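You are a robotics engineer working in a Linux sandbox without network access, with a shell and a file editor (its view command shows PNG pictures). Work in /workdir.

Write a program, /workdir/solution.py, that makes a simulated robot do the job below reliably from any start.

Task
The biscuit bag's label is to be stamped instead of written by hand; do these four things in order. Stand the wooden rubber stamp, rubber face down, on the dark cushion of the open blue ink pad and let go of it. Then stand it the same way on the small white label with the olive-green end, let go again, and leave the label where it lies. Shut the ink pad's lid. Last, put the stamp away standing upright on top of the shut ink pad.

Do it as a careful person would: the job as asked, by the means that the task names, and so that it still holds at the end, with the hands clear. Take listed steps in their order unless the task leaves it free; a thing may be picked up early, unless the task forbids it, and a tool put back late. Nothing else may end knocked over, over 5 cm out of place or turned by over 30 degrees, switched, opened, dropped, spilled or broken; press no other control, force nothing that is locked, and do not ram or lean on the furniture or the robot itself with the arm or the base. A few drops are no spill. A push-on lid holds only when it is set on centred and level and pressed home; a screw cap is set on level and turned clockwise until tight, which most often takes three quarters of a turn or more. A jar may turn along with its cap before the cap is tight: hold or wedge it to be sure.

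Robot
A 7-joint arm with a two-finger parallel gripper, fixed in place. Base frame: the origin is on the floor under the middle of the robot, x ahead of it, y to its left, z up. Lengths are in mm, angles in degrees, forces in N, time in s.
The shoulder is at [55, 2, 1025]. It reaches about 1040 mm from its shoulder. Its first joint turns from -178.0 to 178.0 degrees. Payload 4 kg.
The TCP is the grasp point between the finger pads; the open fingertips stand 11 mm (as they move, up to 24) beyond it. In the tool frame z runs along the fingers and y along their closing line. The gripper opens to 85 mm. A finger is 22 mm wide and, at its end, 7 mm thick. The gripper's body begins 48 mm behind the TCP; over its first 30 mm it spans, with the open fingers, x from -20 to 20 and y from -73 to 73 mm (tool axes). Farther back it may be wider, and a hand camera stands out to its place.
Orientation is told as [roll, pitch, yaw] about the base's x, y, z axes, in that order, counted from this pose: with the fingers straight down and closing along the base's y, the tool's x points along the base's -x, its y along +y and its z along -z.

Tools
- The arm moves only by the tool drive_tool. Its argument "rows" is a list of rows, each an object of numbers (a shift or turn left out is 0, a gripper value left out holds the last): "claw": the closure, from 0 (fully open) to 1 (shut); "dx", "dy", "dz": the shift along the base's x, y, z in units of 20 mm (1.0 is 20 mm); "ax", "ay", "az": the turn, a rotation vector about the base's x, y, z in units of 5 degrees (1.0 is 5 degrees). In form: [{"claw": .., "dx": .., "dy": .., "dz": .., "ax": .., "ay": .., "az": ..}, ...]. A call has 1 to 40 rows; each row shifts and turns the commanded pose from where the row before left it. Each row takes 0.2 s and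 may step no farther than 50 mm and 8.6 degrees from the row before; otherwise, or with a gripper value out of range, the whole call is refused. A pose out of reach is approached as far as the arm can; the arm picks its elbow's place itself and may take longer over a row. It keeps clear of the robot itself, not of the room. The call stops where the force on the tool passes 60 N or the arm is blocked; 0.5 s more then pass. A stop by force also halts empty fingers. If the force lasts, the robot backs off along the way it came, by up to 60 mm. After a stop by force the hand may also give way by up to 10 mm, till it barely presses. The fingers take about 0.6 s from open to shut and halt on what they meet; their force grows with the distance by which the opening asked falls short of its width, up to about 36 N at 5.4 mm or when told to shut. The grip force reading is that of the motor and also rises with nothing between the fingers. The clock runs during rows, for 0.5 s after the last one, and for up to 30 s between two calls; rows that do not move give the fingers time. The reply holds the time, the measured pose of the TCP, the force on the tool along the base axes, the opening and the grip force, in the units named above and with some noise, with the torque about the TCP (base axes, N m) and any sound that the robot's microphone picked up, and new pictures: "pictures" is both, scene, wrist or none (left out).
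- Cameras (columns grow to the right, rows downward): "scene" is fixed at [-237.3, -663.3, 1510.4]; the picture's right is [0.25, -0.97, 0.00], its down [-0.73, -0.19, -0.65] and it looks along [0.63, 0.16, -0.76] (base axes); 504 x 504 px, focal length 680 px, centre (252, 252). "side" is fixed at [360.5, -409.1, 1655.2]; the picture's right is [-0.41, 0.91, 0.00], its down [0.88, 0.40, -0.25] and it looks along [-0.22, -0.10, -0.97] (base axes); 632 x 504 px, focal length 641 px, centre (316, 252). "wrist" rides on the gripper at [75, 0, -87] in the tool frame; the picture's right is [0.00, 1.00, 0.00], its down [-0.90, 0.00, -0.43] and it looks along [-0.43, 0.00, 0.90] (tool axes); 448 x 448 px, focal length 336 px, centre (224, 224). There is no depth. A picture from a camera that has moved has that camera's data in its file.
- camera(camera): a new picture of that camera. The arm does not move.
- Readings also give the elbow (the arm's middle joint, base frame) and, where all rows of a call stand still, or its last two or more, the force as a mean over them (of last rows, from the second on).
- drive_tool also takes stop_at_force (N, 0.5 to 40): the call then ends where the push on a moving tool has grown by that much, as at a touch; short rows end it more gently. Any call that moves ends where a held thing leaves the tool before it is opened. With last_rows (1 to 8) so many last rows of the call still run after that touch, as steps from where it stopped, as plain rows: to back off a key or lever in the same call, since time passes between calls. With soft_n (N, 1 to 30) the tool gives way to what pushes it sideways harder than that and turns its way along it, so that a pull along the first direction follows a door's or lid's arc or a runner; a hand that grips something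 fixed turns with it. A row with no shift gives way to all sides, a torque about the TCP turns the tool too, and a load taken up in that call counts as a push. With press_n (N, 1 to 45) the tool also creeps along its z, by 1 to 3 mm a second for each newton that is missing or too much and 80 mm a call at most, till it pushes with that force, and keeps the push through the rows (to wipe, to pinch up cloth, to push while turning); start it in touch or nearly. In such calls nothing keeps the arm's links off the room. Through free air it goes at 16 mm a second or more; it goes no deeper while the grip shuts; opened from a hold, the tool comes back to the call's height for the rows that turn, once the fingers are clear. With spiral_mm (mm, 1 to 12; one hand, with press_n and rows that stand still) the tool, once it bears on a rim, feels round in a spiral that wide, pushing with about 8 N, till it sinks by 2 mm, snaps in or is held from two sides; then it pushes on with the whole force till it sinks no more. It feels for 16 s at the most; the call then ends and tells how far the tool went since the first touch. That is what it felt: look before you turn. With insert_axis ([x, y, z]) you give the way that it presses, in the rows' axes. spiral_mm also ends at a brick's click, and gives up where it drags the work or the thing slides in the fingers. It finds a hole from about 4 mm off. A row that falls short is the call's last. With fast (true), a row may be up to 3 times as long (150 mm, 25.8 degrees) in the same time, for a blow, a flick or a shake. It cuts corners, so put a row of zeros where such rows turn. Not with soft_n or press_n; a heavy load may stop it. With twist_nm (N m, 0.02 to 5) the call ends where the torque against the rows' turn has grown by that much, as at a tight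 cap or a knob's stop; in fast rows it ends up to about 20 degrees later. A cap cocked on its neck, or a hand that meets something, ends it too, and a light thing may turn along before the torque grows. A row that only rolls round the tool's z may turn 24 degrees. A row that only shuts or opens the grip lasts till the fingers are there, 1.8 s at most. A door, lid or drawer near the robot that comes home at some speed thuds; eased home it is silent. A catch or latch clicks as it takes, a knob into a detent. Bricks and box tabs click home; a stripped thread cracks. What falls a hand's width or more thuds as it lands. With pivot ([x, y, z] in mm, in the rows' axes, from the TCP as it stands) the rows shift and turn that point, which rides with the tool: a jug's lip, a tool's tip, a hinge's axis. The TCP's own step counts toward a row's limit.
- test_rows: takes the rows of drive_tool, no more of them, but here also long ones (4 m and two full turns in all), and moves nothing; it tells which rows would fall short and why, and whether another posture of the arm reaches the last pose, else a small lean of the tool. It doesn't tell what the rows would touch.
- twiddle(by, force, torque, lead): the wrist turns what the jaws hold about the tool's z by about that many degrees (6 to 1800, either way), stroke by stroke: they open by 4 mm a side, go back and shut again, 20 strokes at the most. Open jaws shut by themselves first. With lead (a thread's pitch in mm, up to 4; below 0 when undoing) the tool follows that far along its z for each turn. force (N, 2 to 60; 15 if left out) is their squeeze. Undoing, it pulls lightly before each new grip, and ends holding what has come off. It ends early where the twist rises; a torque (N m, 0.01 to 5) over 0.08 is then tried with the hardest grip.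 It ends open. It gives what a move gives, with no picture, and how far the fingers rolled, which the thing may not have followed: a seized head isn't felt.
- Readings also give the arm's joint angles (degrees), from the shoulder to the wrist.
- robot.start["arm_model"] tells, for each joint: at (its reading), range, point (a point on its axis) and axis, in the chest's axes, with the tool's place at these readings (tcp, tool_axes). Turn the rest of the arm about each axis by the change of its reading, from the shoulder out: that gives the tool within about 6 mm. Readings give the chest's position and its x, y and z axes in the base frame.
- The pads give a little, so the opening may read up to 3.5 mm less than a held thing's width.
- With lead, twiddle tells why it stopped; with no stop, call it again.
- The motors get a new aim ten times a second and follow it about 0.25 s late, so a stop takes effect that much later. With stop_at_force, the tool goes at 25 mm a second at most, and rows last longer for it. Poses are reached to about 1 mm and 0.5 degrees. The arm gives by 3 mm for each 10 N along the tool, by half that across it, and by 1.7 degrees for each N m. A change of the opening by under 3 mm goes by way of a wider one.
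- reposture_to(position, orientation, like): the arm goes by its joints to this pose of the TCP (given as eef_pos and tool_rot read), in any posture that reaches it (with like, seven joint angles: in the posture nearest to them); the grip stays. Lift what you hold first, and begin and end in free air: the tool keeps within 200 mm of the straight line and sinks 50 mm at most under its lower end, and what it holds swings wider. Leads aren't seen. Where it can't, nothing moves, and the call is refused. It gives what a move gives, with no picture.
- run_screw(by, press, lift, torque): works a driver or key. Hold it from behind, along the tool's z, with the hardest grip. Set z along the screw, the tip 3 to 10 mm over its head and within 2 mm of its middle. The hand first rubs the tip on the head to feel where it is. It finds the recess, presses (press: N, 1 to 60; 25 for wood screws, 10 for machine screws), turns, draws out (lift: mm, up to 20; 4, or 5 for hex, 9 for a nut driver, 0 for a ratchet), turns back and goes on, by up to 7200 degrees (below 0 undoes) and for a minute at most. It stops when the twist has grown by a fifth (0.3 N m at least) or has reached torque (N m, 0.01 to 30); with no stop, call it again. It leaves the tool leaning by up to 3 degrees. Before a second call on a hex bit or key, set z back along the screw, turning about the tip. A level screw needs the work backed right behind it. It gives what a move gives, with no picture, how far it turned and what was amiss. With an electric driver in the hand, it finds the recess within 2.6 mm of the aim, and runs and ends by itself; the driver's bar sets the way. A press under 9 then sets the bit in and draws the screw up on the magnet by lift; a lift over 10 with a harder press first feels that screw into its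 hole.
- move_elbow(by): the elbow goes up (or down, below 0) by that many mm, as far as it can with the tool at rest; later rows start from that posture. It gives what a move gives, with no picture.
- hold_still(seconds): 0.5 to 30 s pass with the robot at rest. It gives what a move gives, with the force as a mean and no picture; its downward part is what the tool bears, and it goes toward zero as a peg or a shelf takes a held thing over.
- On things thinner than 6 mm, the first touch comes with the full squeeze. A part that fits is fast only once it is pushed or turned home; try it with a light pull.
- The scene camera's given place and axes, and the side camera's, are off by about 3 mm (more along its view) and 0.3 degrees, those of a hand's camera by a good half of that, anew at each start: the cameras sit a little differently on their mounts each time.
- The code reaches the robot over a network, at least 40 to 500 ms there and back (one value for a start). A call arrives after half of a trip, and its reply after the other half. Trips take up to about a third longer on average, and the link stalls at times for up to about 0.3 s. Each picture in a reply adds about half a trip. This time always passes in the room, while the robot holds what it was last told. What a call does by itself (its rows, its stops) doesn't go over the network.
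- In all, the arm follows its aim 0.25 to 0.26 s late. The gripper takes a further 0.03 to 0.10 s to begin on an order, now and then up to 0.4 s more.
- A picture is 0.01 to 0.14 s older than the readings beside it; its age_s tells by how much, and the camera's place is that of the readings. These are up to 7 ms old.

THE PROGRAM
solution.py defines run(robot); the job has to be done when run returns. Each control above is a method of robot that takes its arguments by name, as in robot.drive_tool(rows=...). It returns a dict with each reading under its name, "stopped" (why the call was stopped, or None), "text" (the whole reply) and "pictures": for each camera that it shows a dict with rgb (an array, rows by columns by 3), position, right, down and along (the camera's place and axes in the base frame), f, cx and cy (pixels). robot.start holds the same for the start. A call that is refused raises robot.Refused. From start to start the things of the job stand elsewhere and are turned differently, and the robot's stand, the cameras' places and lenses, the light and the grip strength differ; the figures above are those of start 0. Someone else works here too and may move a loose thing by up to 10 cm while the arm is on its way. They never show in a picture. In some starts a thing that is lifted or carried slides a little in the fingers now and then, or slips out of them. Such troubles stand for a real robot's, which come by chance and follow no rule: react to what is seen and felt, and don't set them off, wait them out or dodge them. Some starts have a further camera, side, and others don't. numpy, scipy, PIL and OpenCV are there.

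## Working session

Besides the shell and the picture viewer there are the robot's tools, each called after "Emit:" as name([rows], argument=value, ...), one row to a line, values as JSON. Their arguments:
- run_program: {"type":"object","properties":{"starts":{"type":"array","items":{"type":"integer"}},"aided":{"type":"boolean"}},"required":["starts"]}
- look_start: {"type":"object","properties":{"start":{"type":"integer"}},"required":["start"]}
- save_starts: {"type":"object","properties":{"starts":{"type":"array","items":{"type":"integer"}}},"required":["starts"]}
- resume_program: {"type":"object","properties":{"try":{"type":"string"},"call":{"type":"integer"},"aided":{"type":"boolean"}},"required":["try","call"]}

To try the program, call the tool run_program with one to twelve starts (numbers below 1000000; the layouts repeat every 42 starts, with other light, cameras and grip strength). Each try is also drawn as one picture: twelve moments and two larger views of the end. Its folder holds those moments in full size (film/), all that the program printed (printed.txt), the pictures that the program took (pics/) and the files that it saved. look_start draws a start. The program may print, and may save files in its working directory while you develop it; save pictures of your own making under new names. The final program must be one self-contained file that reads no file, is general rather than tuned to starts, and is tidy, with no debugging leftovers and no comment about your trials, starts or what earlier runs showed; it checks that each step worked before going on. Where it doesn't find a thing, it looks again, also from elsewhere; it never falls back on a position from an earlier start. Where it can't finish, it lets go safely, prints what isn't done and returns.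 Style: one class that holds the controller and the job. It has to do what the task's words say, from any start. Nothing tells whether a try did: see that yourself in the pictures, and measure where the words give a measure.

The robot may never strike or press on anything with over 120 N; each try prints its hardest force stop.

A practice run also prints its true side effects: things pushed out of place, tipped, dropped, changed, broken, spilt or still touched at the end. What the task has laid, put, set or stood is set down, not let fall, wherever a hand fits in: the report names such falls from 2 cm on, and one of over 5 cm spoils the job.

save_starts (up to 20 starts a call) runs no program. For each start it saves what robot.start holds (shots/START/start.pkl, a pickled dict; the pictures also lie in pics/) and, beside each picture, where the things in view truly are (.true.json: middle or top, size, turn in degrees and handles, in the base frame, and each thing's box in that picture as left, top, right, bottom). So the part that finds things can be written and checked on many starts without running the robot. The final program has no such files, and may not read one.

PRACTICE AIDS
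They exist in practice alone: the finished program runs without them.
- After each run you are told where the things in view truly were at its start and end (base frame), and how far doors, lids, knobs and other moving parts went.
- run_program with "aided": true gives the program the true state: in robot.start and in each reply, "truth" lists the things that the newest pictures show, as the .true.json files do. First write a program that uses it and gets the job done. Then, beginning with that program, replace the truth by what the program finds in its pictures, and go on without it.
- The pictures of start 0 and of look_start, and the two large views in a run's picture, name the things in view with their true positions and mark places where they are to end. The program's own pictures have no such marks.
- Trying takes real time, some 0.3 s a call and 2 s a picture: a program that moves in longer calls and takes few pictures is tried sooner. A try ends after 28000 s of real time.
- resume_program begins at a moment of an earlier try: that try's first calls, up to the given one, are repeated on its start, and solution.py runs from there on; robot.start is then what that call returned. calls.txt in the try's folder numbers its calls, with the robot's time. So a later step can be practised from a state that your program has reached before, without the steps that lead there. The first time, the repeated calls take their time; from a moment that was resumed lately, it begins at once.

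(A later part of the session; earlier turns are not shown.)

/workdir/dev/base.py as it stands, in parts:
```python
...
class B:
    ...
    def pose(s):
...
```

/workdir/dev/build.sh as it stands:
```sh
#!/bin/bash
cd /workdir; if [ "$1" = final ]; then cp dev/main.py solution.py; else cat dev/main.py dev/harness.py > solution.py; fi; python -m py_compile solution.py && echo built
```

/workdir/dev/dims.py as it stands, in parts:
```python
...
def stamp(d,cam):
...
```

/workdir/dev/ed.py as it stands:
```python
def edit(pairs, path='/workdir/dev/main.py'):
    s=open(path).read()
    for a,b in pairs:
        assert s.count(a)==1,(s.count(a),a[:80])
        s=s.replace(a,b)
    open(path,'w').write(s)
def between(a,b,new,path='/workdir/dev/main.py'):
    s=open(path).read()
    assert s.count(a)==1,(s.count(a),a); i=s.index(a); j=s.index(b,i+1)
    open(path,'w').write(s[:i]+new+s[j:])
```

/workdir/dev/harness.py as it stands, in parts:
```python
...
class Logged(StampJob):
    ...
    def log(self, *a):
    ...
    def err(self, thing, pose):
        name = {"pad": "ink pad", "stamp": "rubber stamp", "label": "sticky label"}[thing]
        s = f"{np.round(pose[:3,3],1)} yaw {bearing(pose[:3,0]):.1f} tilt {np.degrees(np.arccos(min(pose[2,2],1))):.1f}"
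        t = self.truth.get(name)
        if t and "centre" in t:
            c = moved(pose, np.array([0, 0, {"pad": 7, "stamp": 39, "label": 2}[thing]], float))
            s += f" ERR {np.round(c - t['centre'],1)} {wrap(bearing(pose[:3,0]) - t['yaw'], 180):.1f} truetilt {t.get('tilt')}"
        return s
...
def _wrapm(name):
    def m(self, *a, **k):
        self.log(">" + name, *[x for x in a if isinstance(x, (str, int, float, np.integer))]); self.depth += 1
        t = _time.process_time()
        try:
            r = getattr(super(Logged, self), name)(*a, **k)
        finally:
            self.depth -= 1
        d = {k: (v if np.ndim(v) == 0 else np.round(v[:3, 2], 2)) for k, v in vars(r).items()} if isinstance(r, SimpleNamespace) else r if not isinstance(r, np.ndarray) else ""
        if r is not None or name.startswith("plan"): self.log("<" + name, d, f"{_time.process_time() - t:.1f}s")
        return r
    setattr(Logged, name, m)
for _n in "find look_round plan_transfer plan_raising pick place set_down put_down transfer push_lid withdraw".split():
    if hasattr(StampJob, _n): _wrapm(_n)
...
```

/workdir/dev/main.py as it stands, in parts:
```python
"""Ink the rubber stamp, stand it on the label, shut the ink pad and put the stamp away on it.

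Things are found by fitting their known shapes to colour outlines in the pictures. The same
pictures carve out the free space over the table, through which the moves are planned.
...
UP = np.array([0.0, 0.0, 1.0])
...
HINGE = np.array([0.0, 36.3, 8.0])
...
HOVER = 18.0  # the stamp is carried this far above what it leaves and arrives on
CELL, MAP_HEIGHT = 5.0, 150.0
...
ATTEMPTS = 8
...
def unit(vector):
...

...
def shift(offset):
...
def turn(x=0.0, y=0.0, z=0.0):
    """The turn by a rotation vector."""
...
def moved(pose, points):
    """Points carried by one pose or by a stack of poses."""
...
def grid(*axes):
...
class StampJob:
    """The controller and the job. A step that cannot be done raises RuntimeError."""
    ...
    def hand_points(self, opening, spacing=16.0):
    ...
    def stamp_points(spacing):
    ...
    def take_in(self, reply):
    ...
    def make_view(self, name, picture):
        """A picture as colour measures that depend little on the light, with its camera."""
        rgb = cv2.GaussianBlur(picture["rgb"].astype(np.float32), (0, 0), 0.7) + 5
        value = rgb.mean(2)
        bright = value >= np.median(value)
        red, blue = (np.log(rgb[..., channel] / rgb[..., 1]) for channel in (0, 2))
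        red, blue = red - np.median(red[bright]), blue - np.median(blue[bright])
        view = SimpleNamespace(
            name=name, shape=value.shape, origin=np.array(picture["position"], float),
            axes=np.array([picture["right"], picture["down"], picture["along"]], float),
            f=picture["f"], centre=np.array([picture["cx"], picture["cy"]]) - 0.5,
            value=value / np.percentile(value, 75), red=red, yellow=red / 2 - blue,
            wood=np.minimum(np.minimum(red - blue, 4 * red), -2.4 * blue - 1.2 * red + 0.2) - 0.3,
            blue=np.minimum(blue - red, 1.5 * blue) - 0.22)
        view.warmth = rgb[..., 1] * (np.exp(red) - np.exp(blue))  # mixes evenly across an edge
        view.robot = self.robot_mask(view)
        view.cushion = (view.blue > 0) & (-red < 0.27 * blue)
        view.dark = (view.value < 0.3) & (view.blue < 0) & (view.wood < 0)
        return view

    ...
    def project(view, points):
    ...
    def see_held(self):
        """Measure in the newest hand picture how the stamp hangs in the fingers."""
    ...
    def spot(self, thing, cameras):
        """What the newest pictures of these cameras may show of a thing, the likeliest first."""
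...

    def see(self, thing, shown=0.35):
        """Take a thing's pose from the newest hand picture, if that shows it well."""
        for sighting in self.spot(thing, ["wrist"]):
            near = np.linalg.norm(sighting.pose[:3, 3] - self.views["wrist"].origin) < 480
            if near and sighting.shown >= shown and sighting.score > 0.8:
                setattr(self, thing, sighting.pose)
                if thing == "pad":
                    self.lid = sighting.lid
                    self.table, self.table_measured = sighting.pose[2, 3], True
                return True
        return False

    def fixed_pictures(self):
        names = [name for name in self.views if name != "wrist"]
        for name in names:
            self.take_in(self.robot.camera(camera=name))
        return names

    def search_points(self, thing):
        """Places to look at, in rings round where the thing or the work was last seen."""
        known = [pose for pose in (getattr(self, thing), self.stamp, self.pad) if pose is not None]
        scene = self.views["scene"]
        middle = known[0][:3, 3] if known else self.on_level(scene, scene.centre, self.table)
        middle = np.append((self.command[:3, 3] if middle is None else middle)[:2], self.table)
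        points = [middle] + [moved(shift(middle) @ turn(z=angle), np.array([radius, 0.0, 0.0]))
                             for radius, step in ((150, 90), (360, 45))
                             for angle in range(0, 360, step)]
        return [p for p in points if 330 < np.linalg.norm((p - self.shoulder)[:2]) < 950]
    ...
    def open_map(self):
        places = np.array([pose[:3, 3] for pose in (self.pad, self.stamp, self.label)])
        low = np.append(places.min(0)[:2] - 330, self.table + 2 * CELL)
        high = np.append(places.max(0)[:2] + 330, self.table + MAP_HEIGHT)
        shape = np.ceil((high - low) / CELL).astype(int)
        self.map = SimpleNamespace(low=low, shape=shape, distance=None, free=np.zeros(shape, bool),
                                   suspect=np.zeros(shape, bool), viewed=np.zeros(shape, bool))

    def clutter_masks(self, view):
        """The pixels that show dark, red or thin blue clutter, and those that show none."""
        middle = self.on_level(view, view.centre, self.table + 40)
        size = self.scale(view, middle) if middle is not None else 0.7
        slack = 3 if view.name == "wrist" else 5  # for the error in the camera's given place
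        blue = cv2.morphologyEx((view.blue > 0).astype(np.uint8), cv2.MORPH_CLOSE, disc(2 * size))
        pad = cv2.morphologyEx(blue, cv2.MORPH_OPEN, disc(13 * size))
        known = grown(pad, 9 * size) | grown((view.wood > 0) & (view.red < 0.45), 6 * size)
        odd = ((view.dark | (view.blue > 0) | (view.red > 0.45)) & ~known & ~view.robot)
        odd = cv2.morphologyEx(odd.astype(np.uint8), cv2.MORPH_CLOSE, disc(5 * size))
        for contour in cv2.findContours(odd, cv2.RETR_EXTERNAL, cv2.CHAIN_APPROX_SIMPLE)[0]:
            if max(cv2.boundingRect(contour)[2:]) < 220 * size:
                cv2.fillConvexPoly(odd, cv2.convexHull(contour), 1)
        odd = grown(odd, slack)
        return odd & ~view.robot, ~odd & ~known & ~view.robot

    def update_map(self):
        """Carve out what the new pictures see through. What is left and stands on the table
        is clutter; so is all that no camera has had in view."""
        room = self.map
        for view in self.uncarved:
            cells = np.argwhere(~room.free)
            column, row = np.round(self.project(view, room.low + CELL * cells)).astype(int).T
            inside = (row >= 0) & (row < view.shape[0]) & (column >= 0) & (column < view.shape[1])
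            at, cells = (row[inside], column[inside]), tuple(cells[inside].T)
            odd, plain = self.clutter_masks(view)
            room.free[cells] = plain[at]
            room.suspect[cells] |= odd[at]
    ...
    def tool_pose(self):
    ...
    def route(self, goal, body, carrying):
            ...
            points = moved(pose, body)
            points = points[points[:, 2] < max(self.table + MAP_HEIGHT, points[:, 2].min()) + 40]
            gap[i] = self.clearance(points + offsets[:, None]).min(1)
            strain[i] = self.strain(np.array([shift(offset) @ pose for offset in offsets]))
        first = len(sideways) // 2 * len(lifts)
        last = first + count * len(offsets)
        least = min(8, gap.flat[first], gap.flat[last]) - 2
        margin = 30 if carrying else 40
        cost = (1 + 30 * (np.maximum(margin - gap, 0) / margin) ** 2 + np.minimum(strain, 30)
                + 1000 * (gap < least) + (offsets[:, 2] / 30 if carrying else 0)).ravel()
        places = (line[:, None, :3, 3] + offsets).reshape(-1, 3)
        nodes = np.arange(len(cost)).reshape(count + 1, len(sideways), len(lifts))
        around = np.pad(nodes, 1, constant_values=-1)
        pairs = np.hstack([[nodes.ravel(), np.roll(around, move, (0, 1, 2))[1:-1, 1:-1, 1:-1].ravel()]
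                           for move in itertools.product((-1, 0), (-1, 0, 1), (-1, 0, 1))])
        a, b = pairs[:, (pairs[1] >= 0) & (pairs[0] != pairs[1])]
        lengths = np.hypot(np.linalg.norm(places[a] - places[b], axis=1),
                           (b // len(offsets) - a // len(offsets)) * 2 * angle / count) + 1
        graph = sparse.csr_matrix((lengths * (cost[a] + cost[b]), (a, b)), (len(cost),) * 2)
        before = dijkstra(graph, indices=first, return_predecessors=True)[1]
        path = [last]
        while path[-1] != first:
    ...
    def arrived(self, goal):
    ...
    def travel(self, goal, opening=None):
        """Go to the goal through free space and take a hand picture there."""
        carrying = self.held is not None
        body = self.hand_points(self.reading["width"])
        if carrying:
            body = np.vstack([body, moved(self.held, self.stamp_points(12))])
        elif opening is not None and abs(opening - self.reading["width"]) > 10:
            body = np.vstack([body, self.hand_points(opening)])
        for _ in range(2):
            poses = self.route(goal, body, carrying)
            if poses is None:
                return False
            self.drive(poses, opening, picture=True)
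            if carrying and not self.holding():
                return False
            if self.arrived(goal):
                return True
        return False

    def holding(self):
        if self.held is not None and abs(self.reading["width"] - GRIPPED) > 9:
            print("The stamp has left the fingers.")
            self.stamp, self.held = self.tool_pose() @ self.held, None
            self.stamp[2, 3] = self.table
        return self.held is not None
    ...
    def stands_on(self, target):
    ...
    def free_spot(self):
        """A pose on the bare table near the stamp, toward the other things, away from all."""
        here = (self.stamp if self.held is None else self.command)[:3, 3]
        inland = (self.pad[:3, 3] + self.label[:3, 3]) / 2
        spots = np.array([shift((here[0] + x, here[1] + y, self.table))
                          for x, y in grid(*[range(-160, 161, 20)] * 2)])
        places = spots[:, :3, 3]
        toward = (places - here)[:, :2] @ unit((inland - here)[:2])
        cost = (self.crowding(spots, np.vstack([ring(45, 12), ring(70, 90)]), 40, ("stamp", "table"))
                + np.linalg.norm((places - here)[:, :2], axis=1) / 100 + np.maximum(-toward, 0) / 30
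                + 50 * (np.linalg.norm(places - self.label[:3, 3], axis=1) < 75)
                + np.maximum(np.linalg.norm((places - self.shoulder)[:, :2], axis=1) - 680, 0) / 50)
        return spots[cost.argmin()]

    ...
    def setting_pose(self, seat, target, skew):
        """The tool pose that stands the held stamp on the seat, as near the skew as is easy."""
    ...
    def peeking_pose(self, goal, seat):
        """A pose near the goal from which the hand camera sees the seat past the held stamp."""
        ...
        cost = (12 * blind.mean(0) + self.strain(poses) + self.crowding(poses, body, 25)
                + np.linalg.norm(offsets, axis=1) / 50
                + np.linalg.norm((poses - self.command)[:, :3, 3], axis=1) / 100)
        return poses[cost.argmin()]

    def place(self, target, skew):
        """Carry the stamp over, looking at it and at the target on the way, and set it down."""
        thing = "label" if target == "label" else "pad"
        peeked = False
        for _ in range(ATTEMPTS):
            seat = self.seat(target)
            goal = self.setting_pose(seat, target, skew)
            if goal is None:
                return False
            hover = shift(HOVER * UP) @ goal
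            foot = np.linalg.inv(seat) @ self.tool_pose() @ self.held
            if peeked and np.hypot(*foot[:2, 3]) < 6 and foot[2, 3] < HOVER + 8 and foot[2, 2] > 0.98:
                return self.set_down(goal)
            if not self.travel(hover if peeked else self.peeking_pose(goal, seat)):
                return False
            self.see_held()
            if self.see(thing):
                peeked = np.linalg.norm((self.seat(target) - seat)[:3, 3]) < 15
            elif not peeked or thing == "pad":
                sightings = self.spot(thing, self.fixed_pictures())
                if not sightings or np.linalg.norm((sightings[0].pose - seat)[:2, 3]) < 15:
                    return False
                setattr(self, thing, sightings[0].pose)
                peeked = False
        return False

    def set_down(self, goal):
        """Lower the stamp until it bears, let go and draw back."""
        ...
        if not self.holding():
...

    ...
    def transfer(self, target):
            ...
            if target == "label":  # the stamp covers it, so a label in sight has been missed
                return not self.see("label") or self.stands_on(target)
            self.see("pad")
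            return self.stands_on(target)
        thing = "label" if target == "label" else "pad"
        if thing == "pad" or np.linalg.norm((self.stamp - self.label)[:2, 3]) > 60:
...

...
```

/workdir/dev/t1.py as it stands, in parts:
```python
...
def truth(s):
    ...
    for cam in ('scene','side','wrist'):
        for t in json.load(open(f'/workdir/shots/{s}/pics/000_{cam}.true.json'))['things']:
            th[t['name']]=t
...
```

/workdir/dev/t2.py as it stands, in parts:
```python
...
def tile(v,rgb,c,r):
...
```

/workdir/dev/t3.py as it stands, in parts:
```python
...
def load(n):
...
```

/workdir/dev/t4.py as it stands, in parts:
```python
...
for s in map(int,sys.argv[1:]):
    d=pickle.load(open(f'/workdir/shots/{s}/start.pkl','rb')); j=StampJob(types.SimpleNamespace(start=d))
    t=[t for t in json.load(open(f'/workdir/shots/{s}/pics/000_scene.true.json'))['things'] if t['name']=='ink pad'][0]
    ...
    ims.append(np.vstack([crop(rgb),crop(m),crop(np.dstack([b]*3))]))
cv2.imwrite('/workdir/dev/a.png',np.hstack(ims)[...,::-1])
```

View /workdir/runs/008_start6/film.png

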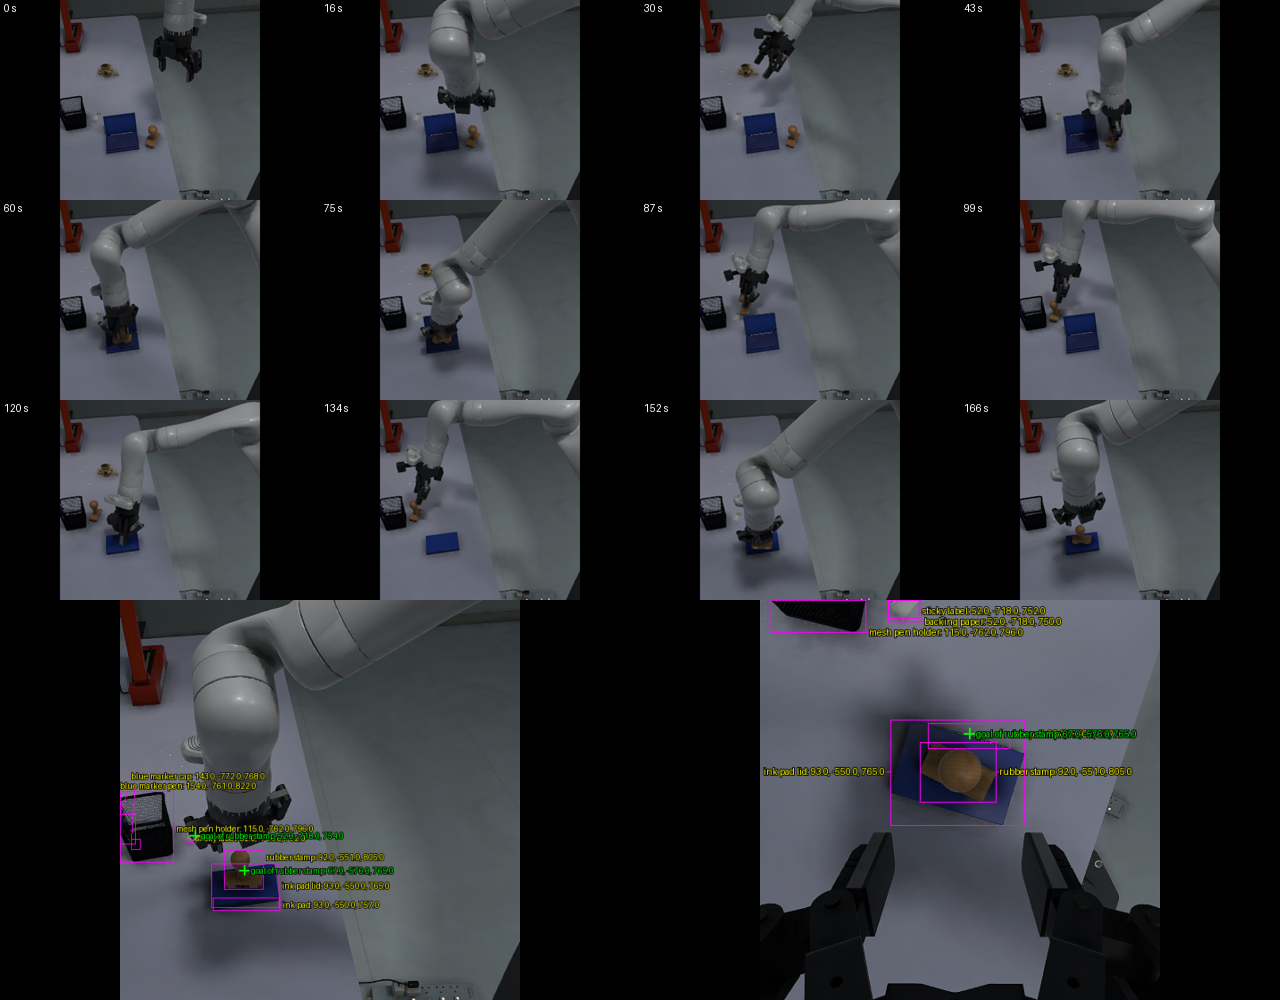

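```bash
cd /workdir; python - <<'EOF'
import sys; sys.path.insert(0,'/workdir/dev')
from ed import *
between("    def see(self, thing","    def fixed_pictures",'''    def see(self, thing, shown=0.35):
        """Take a thing's pose from the newest hand picture, if that shows it well."""
        for sighting in self.spot(thing, ["wrist"]):
            near = np.linalg.norm(sighting.pose[:3, 3] - self.views["wrist"].origin) < 480
            if near and sighting.shown >= shown and sighting.score > 0.8:
                self.adopt(thing, sighting)
                return True
        return False

    def adopt(self, thing, sighting):
        setattr(self, thing, sighting.pose)
        if thing == "pad":
            self.lid = sighting.lid
            self.table, self.table_measured = sighting.pose[2, 3], True

    def has_moved(self, thing):
        """Ask the fixed cameras. If they show the thing elsewhere, that becomes its pose."""
        sightings = [entry for entry in self.spot(thing, self.fixed_pictures())
                     if entry.score > 0.8 and entry.shown > 0.5]
        known = getattr(self, thing)
        if not sightings or any(np.linalg.norm((entry.pose - known)[:2, 3]) < 20
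                                for entry in sightings):
            return False
        self.adopt(thing, sightings[0])
        return True

''')
between("    def place(self","    def set_down",'''    def place(self, target, skew):
        """Carry the stamp over, looking at it and at the target on the way, and set it down."""
        thing = "label" if target == "label" else "pad"
        sighted = False
        for _ in range(ATTEMPTS):
            seat = self.seat(target)
            goal = self.setting_pose(seat, target, skew)
            if goal is None:
                return False
            foot = np.linalg.inv(seat) @ self.tool_pose() @ self.held
            if sighted and np.hypot(*foot[:2, 3]) < 6 and foot[2, 3] < HOVER + 8 and foot[2, 2] > 0.98:
                return self.set_down(goal)
            if not self.travel(shift(HOVER * UP) @ goal if sighted else self.peeking_pose(goal, seat)):
                return False
            self.see_held()
            if self.see(thing):
                sighted = np.linalg.norm((self.seat(target) - seat)[:3, 3]) < 15
            elif self.has_moved(thing):
                sighted = False
            elif not sighted:
                return False
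        return False

''')
edit([
("""                return not self.see("label") or self.stands_on(target)
            self.see("pad")
            return self.stands_on(target)
""","""                return not (self.see("label") or self.has_moved("label")) or self.stands_on(target)
            self.see("pad")
            return self.stands_on(target)
"""),
("""                                   suspect=np.zeros(shape, bool), viewed=np.zeros(shape, bool))
""","""                                   suspect=np.zeros(shape, bool), viewed=np.zeros(shape, bool))
        self.map.inland = self.chart_table(places)

    def chart_table(self, places):
        \"\"\"For each column of the map, how far it lies within the edge of the table top,
        which is told from the floor by the hue that surrounds the things at these places.\"\"\"
        size = self.map.shape[:2]
        spots = self.map.low + CELL * grid(range(size[0]), range(size[1]), [-2])
        near = np.linalg.norm(spots[:, None] - places, axis=-1).min(1) < 70
        votes = np.zeros(len(spots))
        for view in self.uncarved:
            at = self.project(view, spots).T[::-1]
            plain = ndimage.map_coordinates(self.clutter_masks(view)[1], at, order=0)
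            hue = ndimage.map_coordinates(cv2.GaussianBlur(view.hue, (0, 0), 2), at, order=0)
            if np.count_nonzero(plain & near) > 200:
                votes += plain * np.sign(0.07 - np.abs(hue - np.median(hue[plain & near])))
        regions, _ = ndimage.label(ndimage.binary_opening((votes > 0).reshape(size), iterations=2))
        top = (regions > 0) & np.isin(regions, regions.ravel()[near])
        cells = np.vstack([np.argwhere(top), (places - self.map.low)[:, :2] / CELL])
        top = cv2.fillConvexPoly(np.zeros(size, np.uint8),
                                 cv2.convexHull(cells[:, ::-1].astype(np.int32)), 1)
        return CELL * (ndimage.distance_transform_edt(top) - ndimage.distance_transform_edt(1 - top))

    def edge_cost(self, points):
        \"\"\"A cost for bringing the stamp near the table's edge or past it.\"\"\"
        cells = ((points - self.map.low)[..., :2] / CELL).T
        inland = ndimage.map_coordinates(self.map.inland, cells, order=1, mode="nearest").T
        return (np.maximum(90 - inland, 0) / 25) ** 2
"""),
("""            value=value / np.percentile(value, 75), red=red, yellow=red / 2 - blue,
""","""            value=value / np.percentile(value, 75), red=red, yellow=red / 2 - blue,
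            hue=red / 2 + blue,
"""),
("""        cost = (1 + 30 * (np.maximum(margin - gap, 0) / margin) ** 2 + np.minimum(strain, 30)
                + 1000 * (gap < least) + (offsets[:, 2] / 30 if carrying else 0)).ravel()
        places = (line[:, None, :3, 3] + offsets).reshape(-1, 3)
""","""        cost = (1 + 30 * (np.maximum(margin - gap, 0) / margin) ** 2 + np.minimum(strain, 30)
                + 1000 * (gap < least)).ravel()
        places = (line[:, None, :3, 3] + offsets).reshape(-1, 3)
        if carrying:
            cost += np.tile(offsets[:, 2] / 30, count + 1) + self.edge_cost(places)
"""),
("""                + np.linalg.norm(offsets, axis=1) / 50
""","""                + np.linalg.norm(offsets, axis=1) / 50 + self.edge_cost(poses[:, :3, 3])
"""),
("""        \"\"\"A pose on the bare table near the stamp, toward the other things, away from all.\"\"\"
""","""        \"\"\"A pose on the bare table near the stamp, away from its edge and from all things.\"\"\"
"""),
("""        inland = (self.pad[:3, 3] + self.label[:3, 3]) / 2
""",""),
("""        toward = (places - here)[:, :2] @ unit((inland - here)[:2])
""",""),
("/ 100 + np.maximum(-toward, 0) / 30","/ 100 + self.edge_cost(places)"),
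("""            if self.arrived(goal):
                return True
        return False
""","""            if self.arrived(goal):
                return True
        return False

    def raise_elbow(self):
        \"\"\"Keep the arm's links high above the things on the table.\"\"\"
        if self.reading["elbow"][2] < self.shoulder[2] + 150:
            self.take_in(self.robot.move_elbow(by=200))
"""),
("""        body = self.hand_points(self.reading["width"])
        if carrying:
""","""        body = self.hand_points(self.reading["width"])
        if not carrying:
            self.raise_elbow()
        if carrying:
"""),
])
edit([("""        if not carrying:
            self.raise_elbow()
        if carrying:
            body = np.vstack([body, moved(self.held, self.stamp_points(12))])
        elif opening is not None and abs(opening - self.reading["width"]) > 10:
            body = np.vstack([body, self.hand_points(opening)])
""","""        if carrying:
            body = np.vstack([body, moved(self.held, self.stamp_points(12))])
        else:
            self.raise_elbow()
            if abs(opening - self.reading["width"]) > 10:
                body = np.vstack([body, self.hand_points(opening)])
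""")])
edit([("put_down transfer","put_down raise_elbow has_moved transfer"),
("""        self.log(">" + name,""","""        if name == "raise_elbow" and self.reading["elbow"][2] > self.shoulder[2] + 150: return
        self.log(">" + name,""")],'/workdir/dev/harness.py')
EOF
cat > dev/t5.py <<'EOF'
import sys,json,pickle,types
import numpy as np
exec(open('/workdir/dev/main.py').read())
ims=[]
for s in map(int,sys.argv[1:]):
    d=pickle.load(open(f'/workdir/shots/{s}/start.pkl','rb'))
    if s%2: d['pictures'].pop('side')
    j=StampJob(types.SimpleNamespace(start=d)); th={}
    for cam in ('scene','side','wrist'):
        for t in json.load(open(f'/workdir/shots/{s}/pics/000_{cam}.true.json'))['things']: th[t['name']]=t
    P=lambda n: shift([*th[n]['centre'][:2],750])@turn(z=th[n]['yaw'])
    j.table=750;j.pad=P('ink pad');j.stamp=P('rubber stamp');j.label=P('sticky label');j.lid=115
    j.open_map(); v=j.views['scene']; im=(255*(d['pictures']['scene']['rgb']/255)**0.7).astype(np.uint8)
    c=np.argwhere(np.abs(j.map.inland)<6); pts=np.c_[j.map.low[:2]+CELL*c,np.full(len(c),750)]
    for p in j.project(v,pts): cv2.circle(im,tuple(np.round(p).astype(int).tolist()),1,(255,0,0),-1)
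    cv2.putText(im,f"{s} {j.edge_cost(np.array([j.stamp[:3,3],j.pad[:3,3],j.label[:3,3]])).round(1)}",(5,25),0,0.9,(255,255,0),2)
    ims.append(cv2.resize(im,(300,300),interpolation=cv2.INTER_AREA))
cv2.imwrite('/workdir/dev/a.png',np.vstack([np.hstack(ims[i:i+6]) for i in range(0,len(ims),6)])[...,::-1])
EOF
python dev/t5.py $(seq 0 23)
```

```text
(no output)
```

View /workdir/dev/a.png

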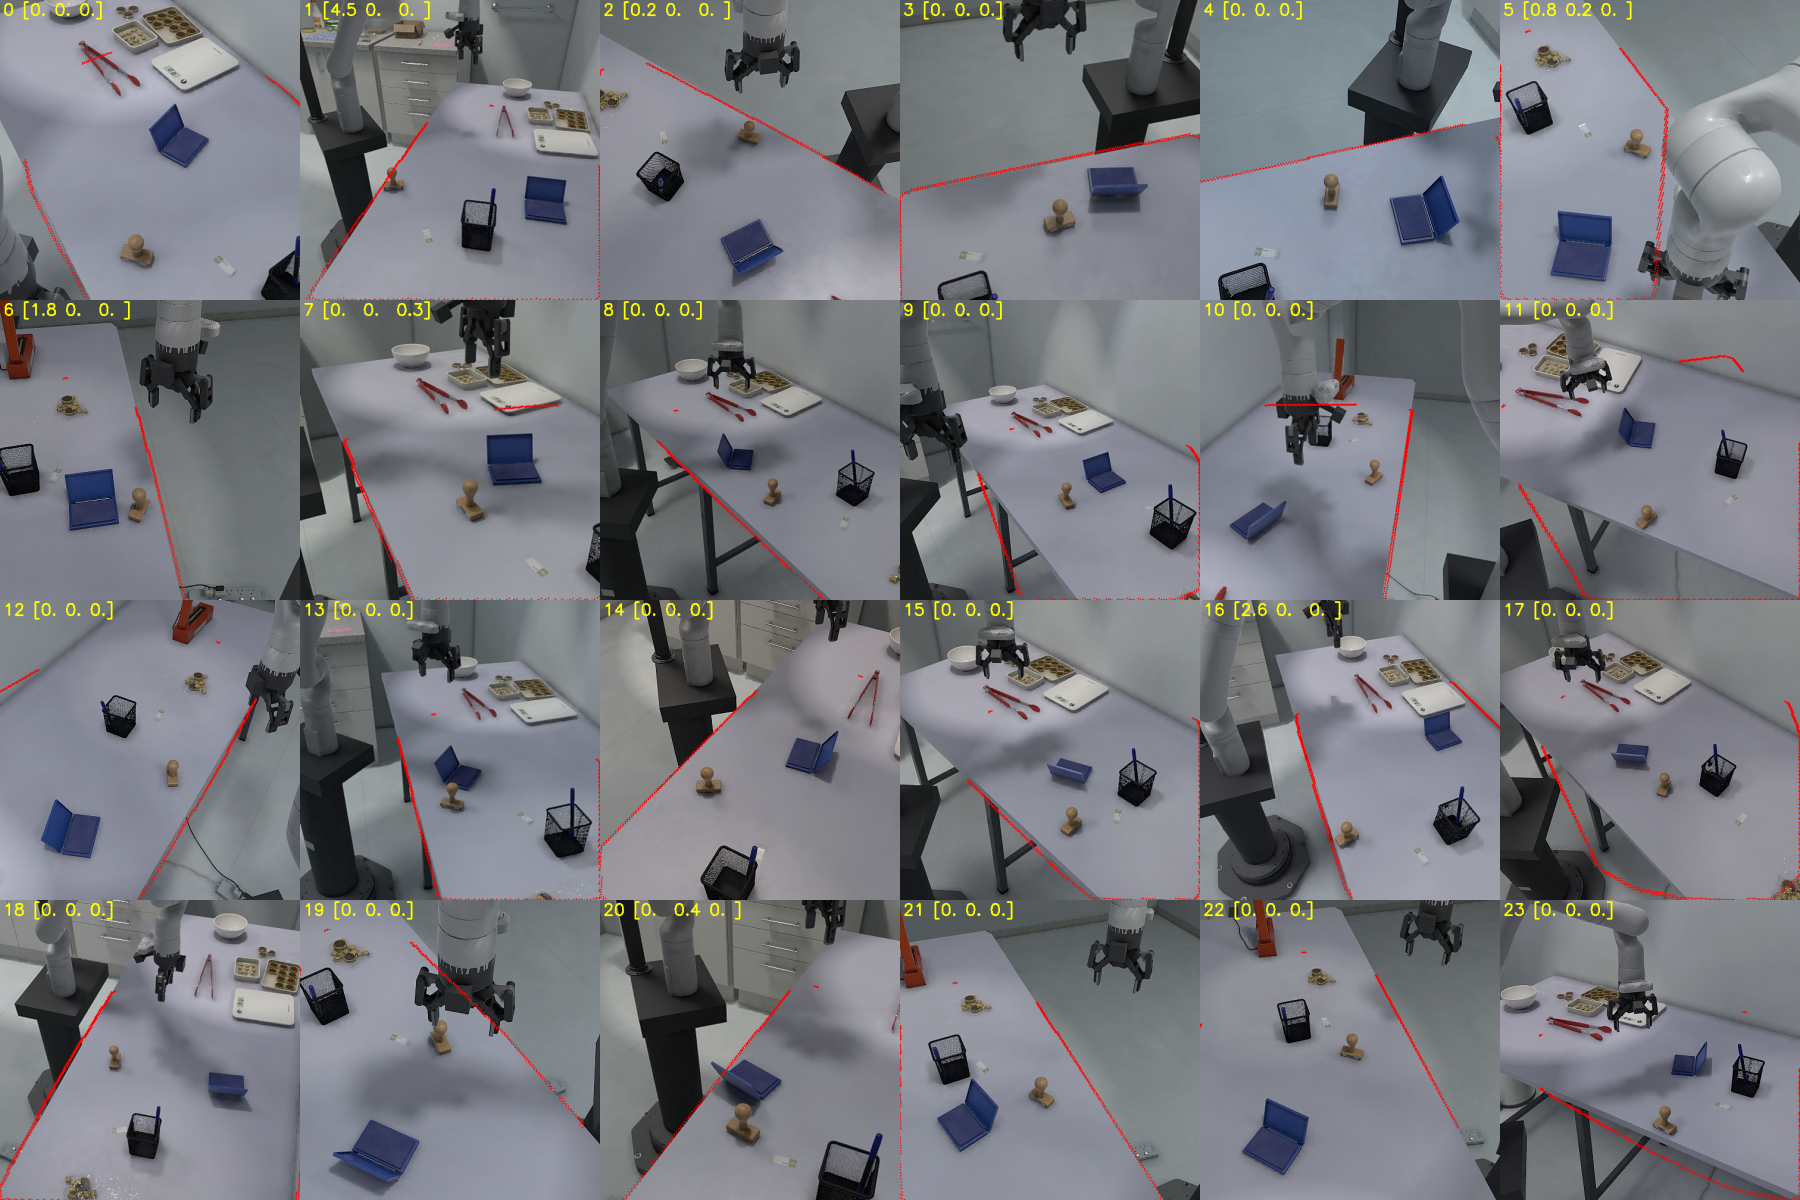

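```bash
cd /workdir; python - <<'EOF'
import sys; sys.path.insert(0,'/workdir/dev')
from ed import *
between("    def chart_table","    def clutter_masks",'''    def chart_table(self, places):
        """For each column of the map, how far it lies within the bare table top. That is told
        from the floor and from flat clutter by the hue round the pad, the stamp and the label."""
        size = self.map.shape[:2]
        spots = self.map.low + CELL * grid(range(size[0]), range(size[1]), [-2])
        apart = np.linalg.norm(spots[:, None] - places, axis=-1)
        near, votes = apart.min(1) < 90, np.zeros(len(spots))
        for view in self.uncarved:
            at = self.project(view, spots).T[::-1]
            plain = ndimage.map_coordinates(self.clutter_masks(view)[1], at, order=0)
            hue = ndimage.map_coordinates(cv2.GaussianBlur(view.hue, (0, 0), 2), at, order=0)
            if np.count_nonzero(plain & near) > 200:
                votes += plain * np.sign(np.nan_to_num(hue) - np.median(hue[plain & near]) + 0.06)
        bare = ((votes > 0) | (apart < (85, 42, 35)).any(1)).reshape(size)
        bare = ndimage.binary_closing(ndimage.binary_opening(bare), iterations=2)
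        return CELL * (ndimage.distance_transform_edt(bare) - ndimage.distance_transform_edt(~bare))

    def edge_cost(self, points):
        """A cost for bringing the stamp near the end of the bare table or past it."""
        cells = ((points - self.map.low)[..., :2] / CELL).T
        inland = ndimage.map_coordinates(self.map.inland, cells, order=1, mode="nearest")
        return np.minimum((np.maximum(75 - inland, 0) / 22) ** 2, 25)

'''.replace("np.nan_to_num(hue)","hue"))
edit([("""        places = np.array([pose[:3, 3] for pose in (self.pad, self.stamp, self.label)])
""","""        places = np.array([moved(self.pad, HINGE / 2), self.stamp[:3, 3], self.label[:3, 3]])
""")])
EOF
python dev/t5.py $(seq 6 29)
```

```text
(no output)
```

View /workdir/dev/a.png

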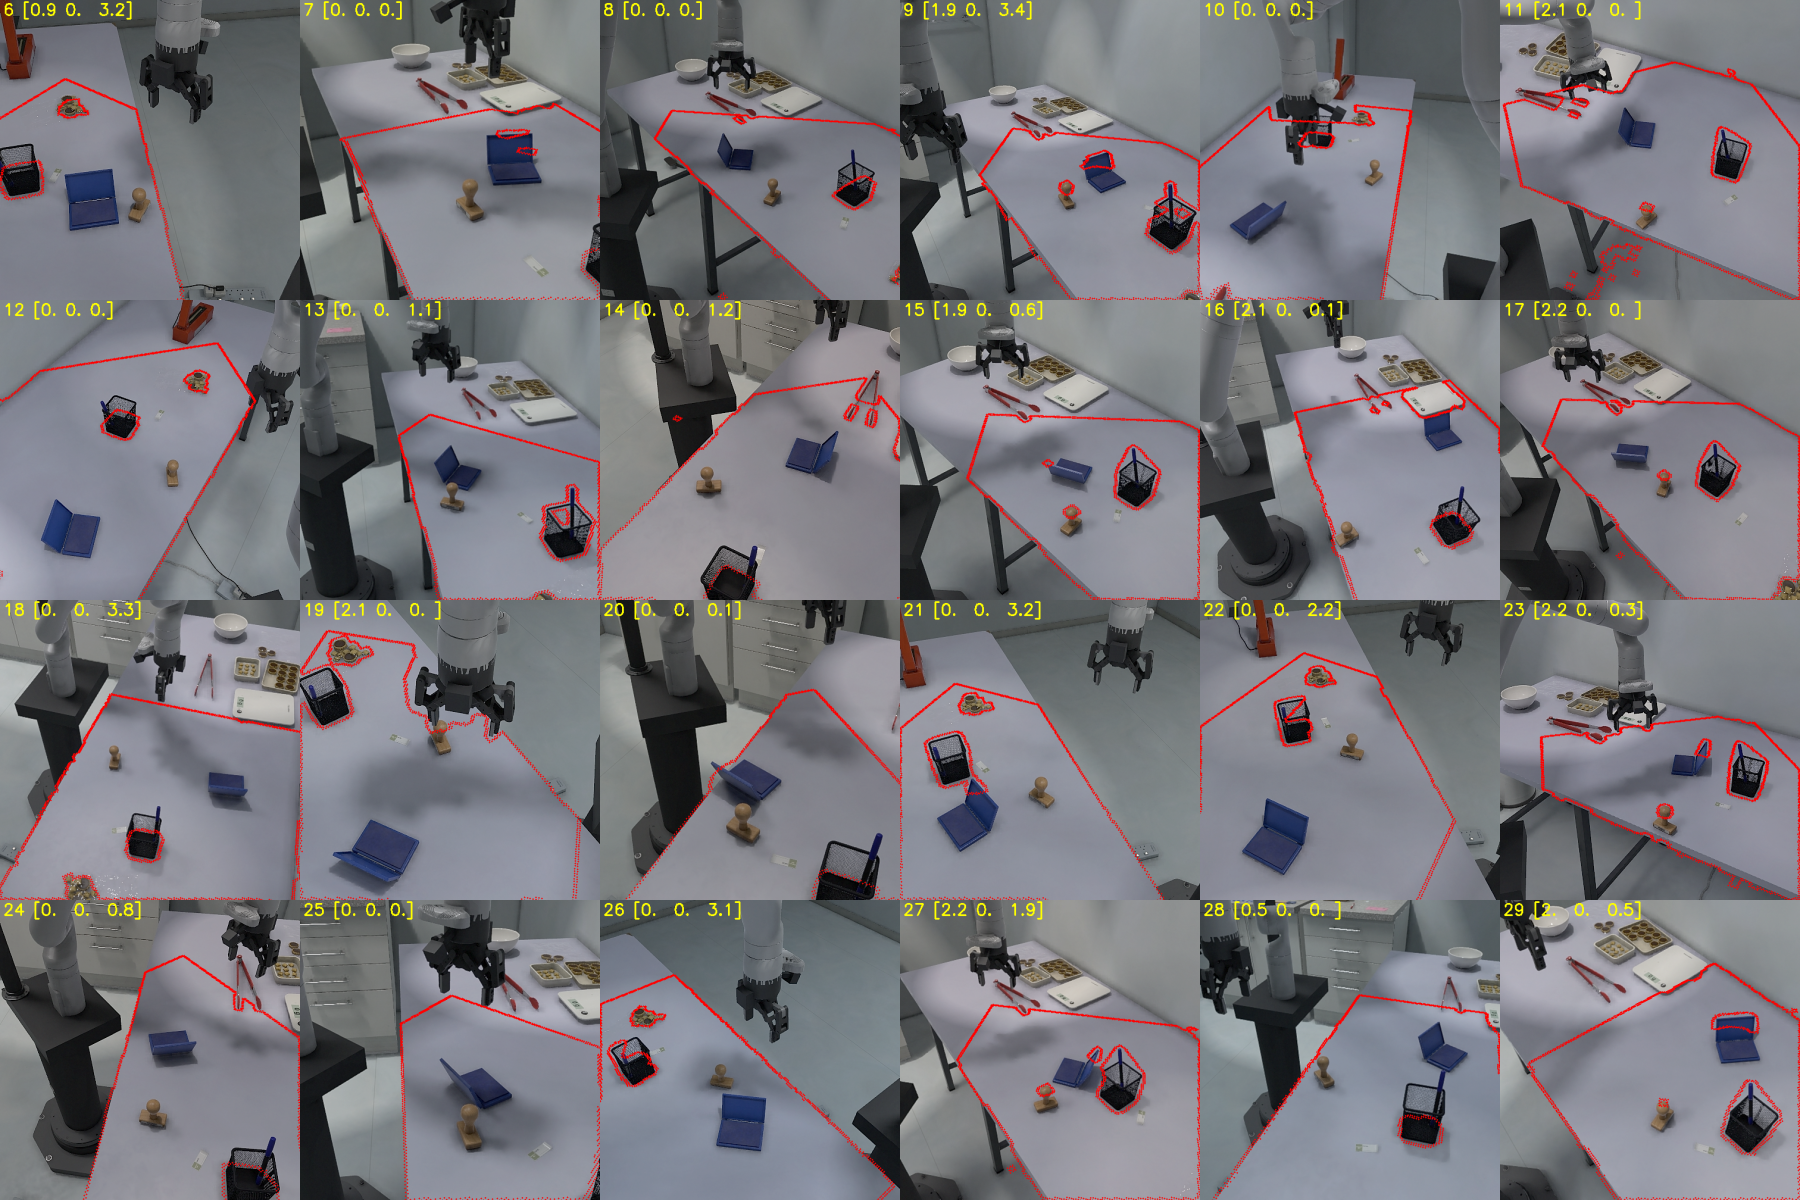

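```bash
cd /workdir; dev/build.sh
```

```text
built
```

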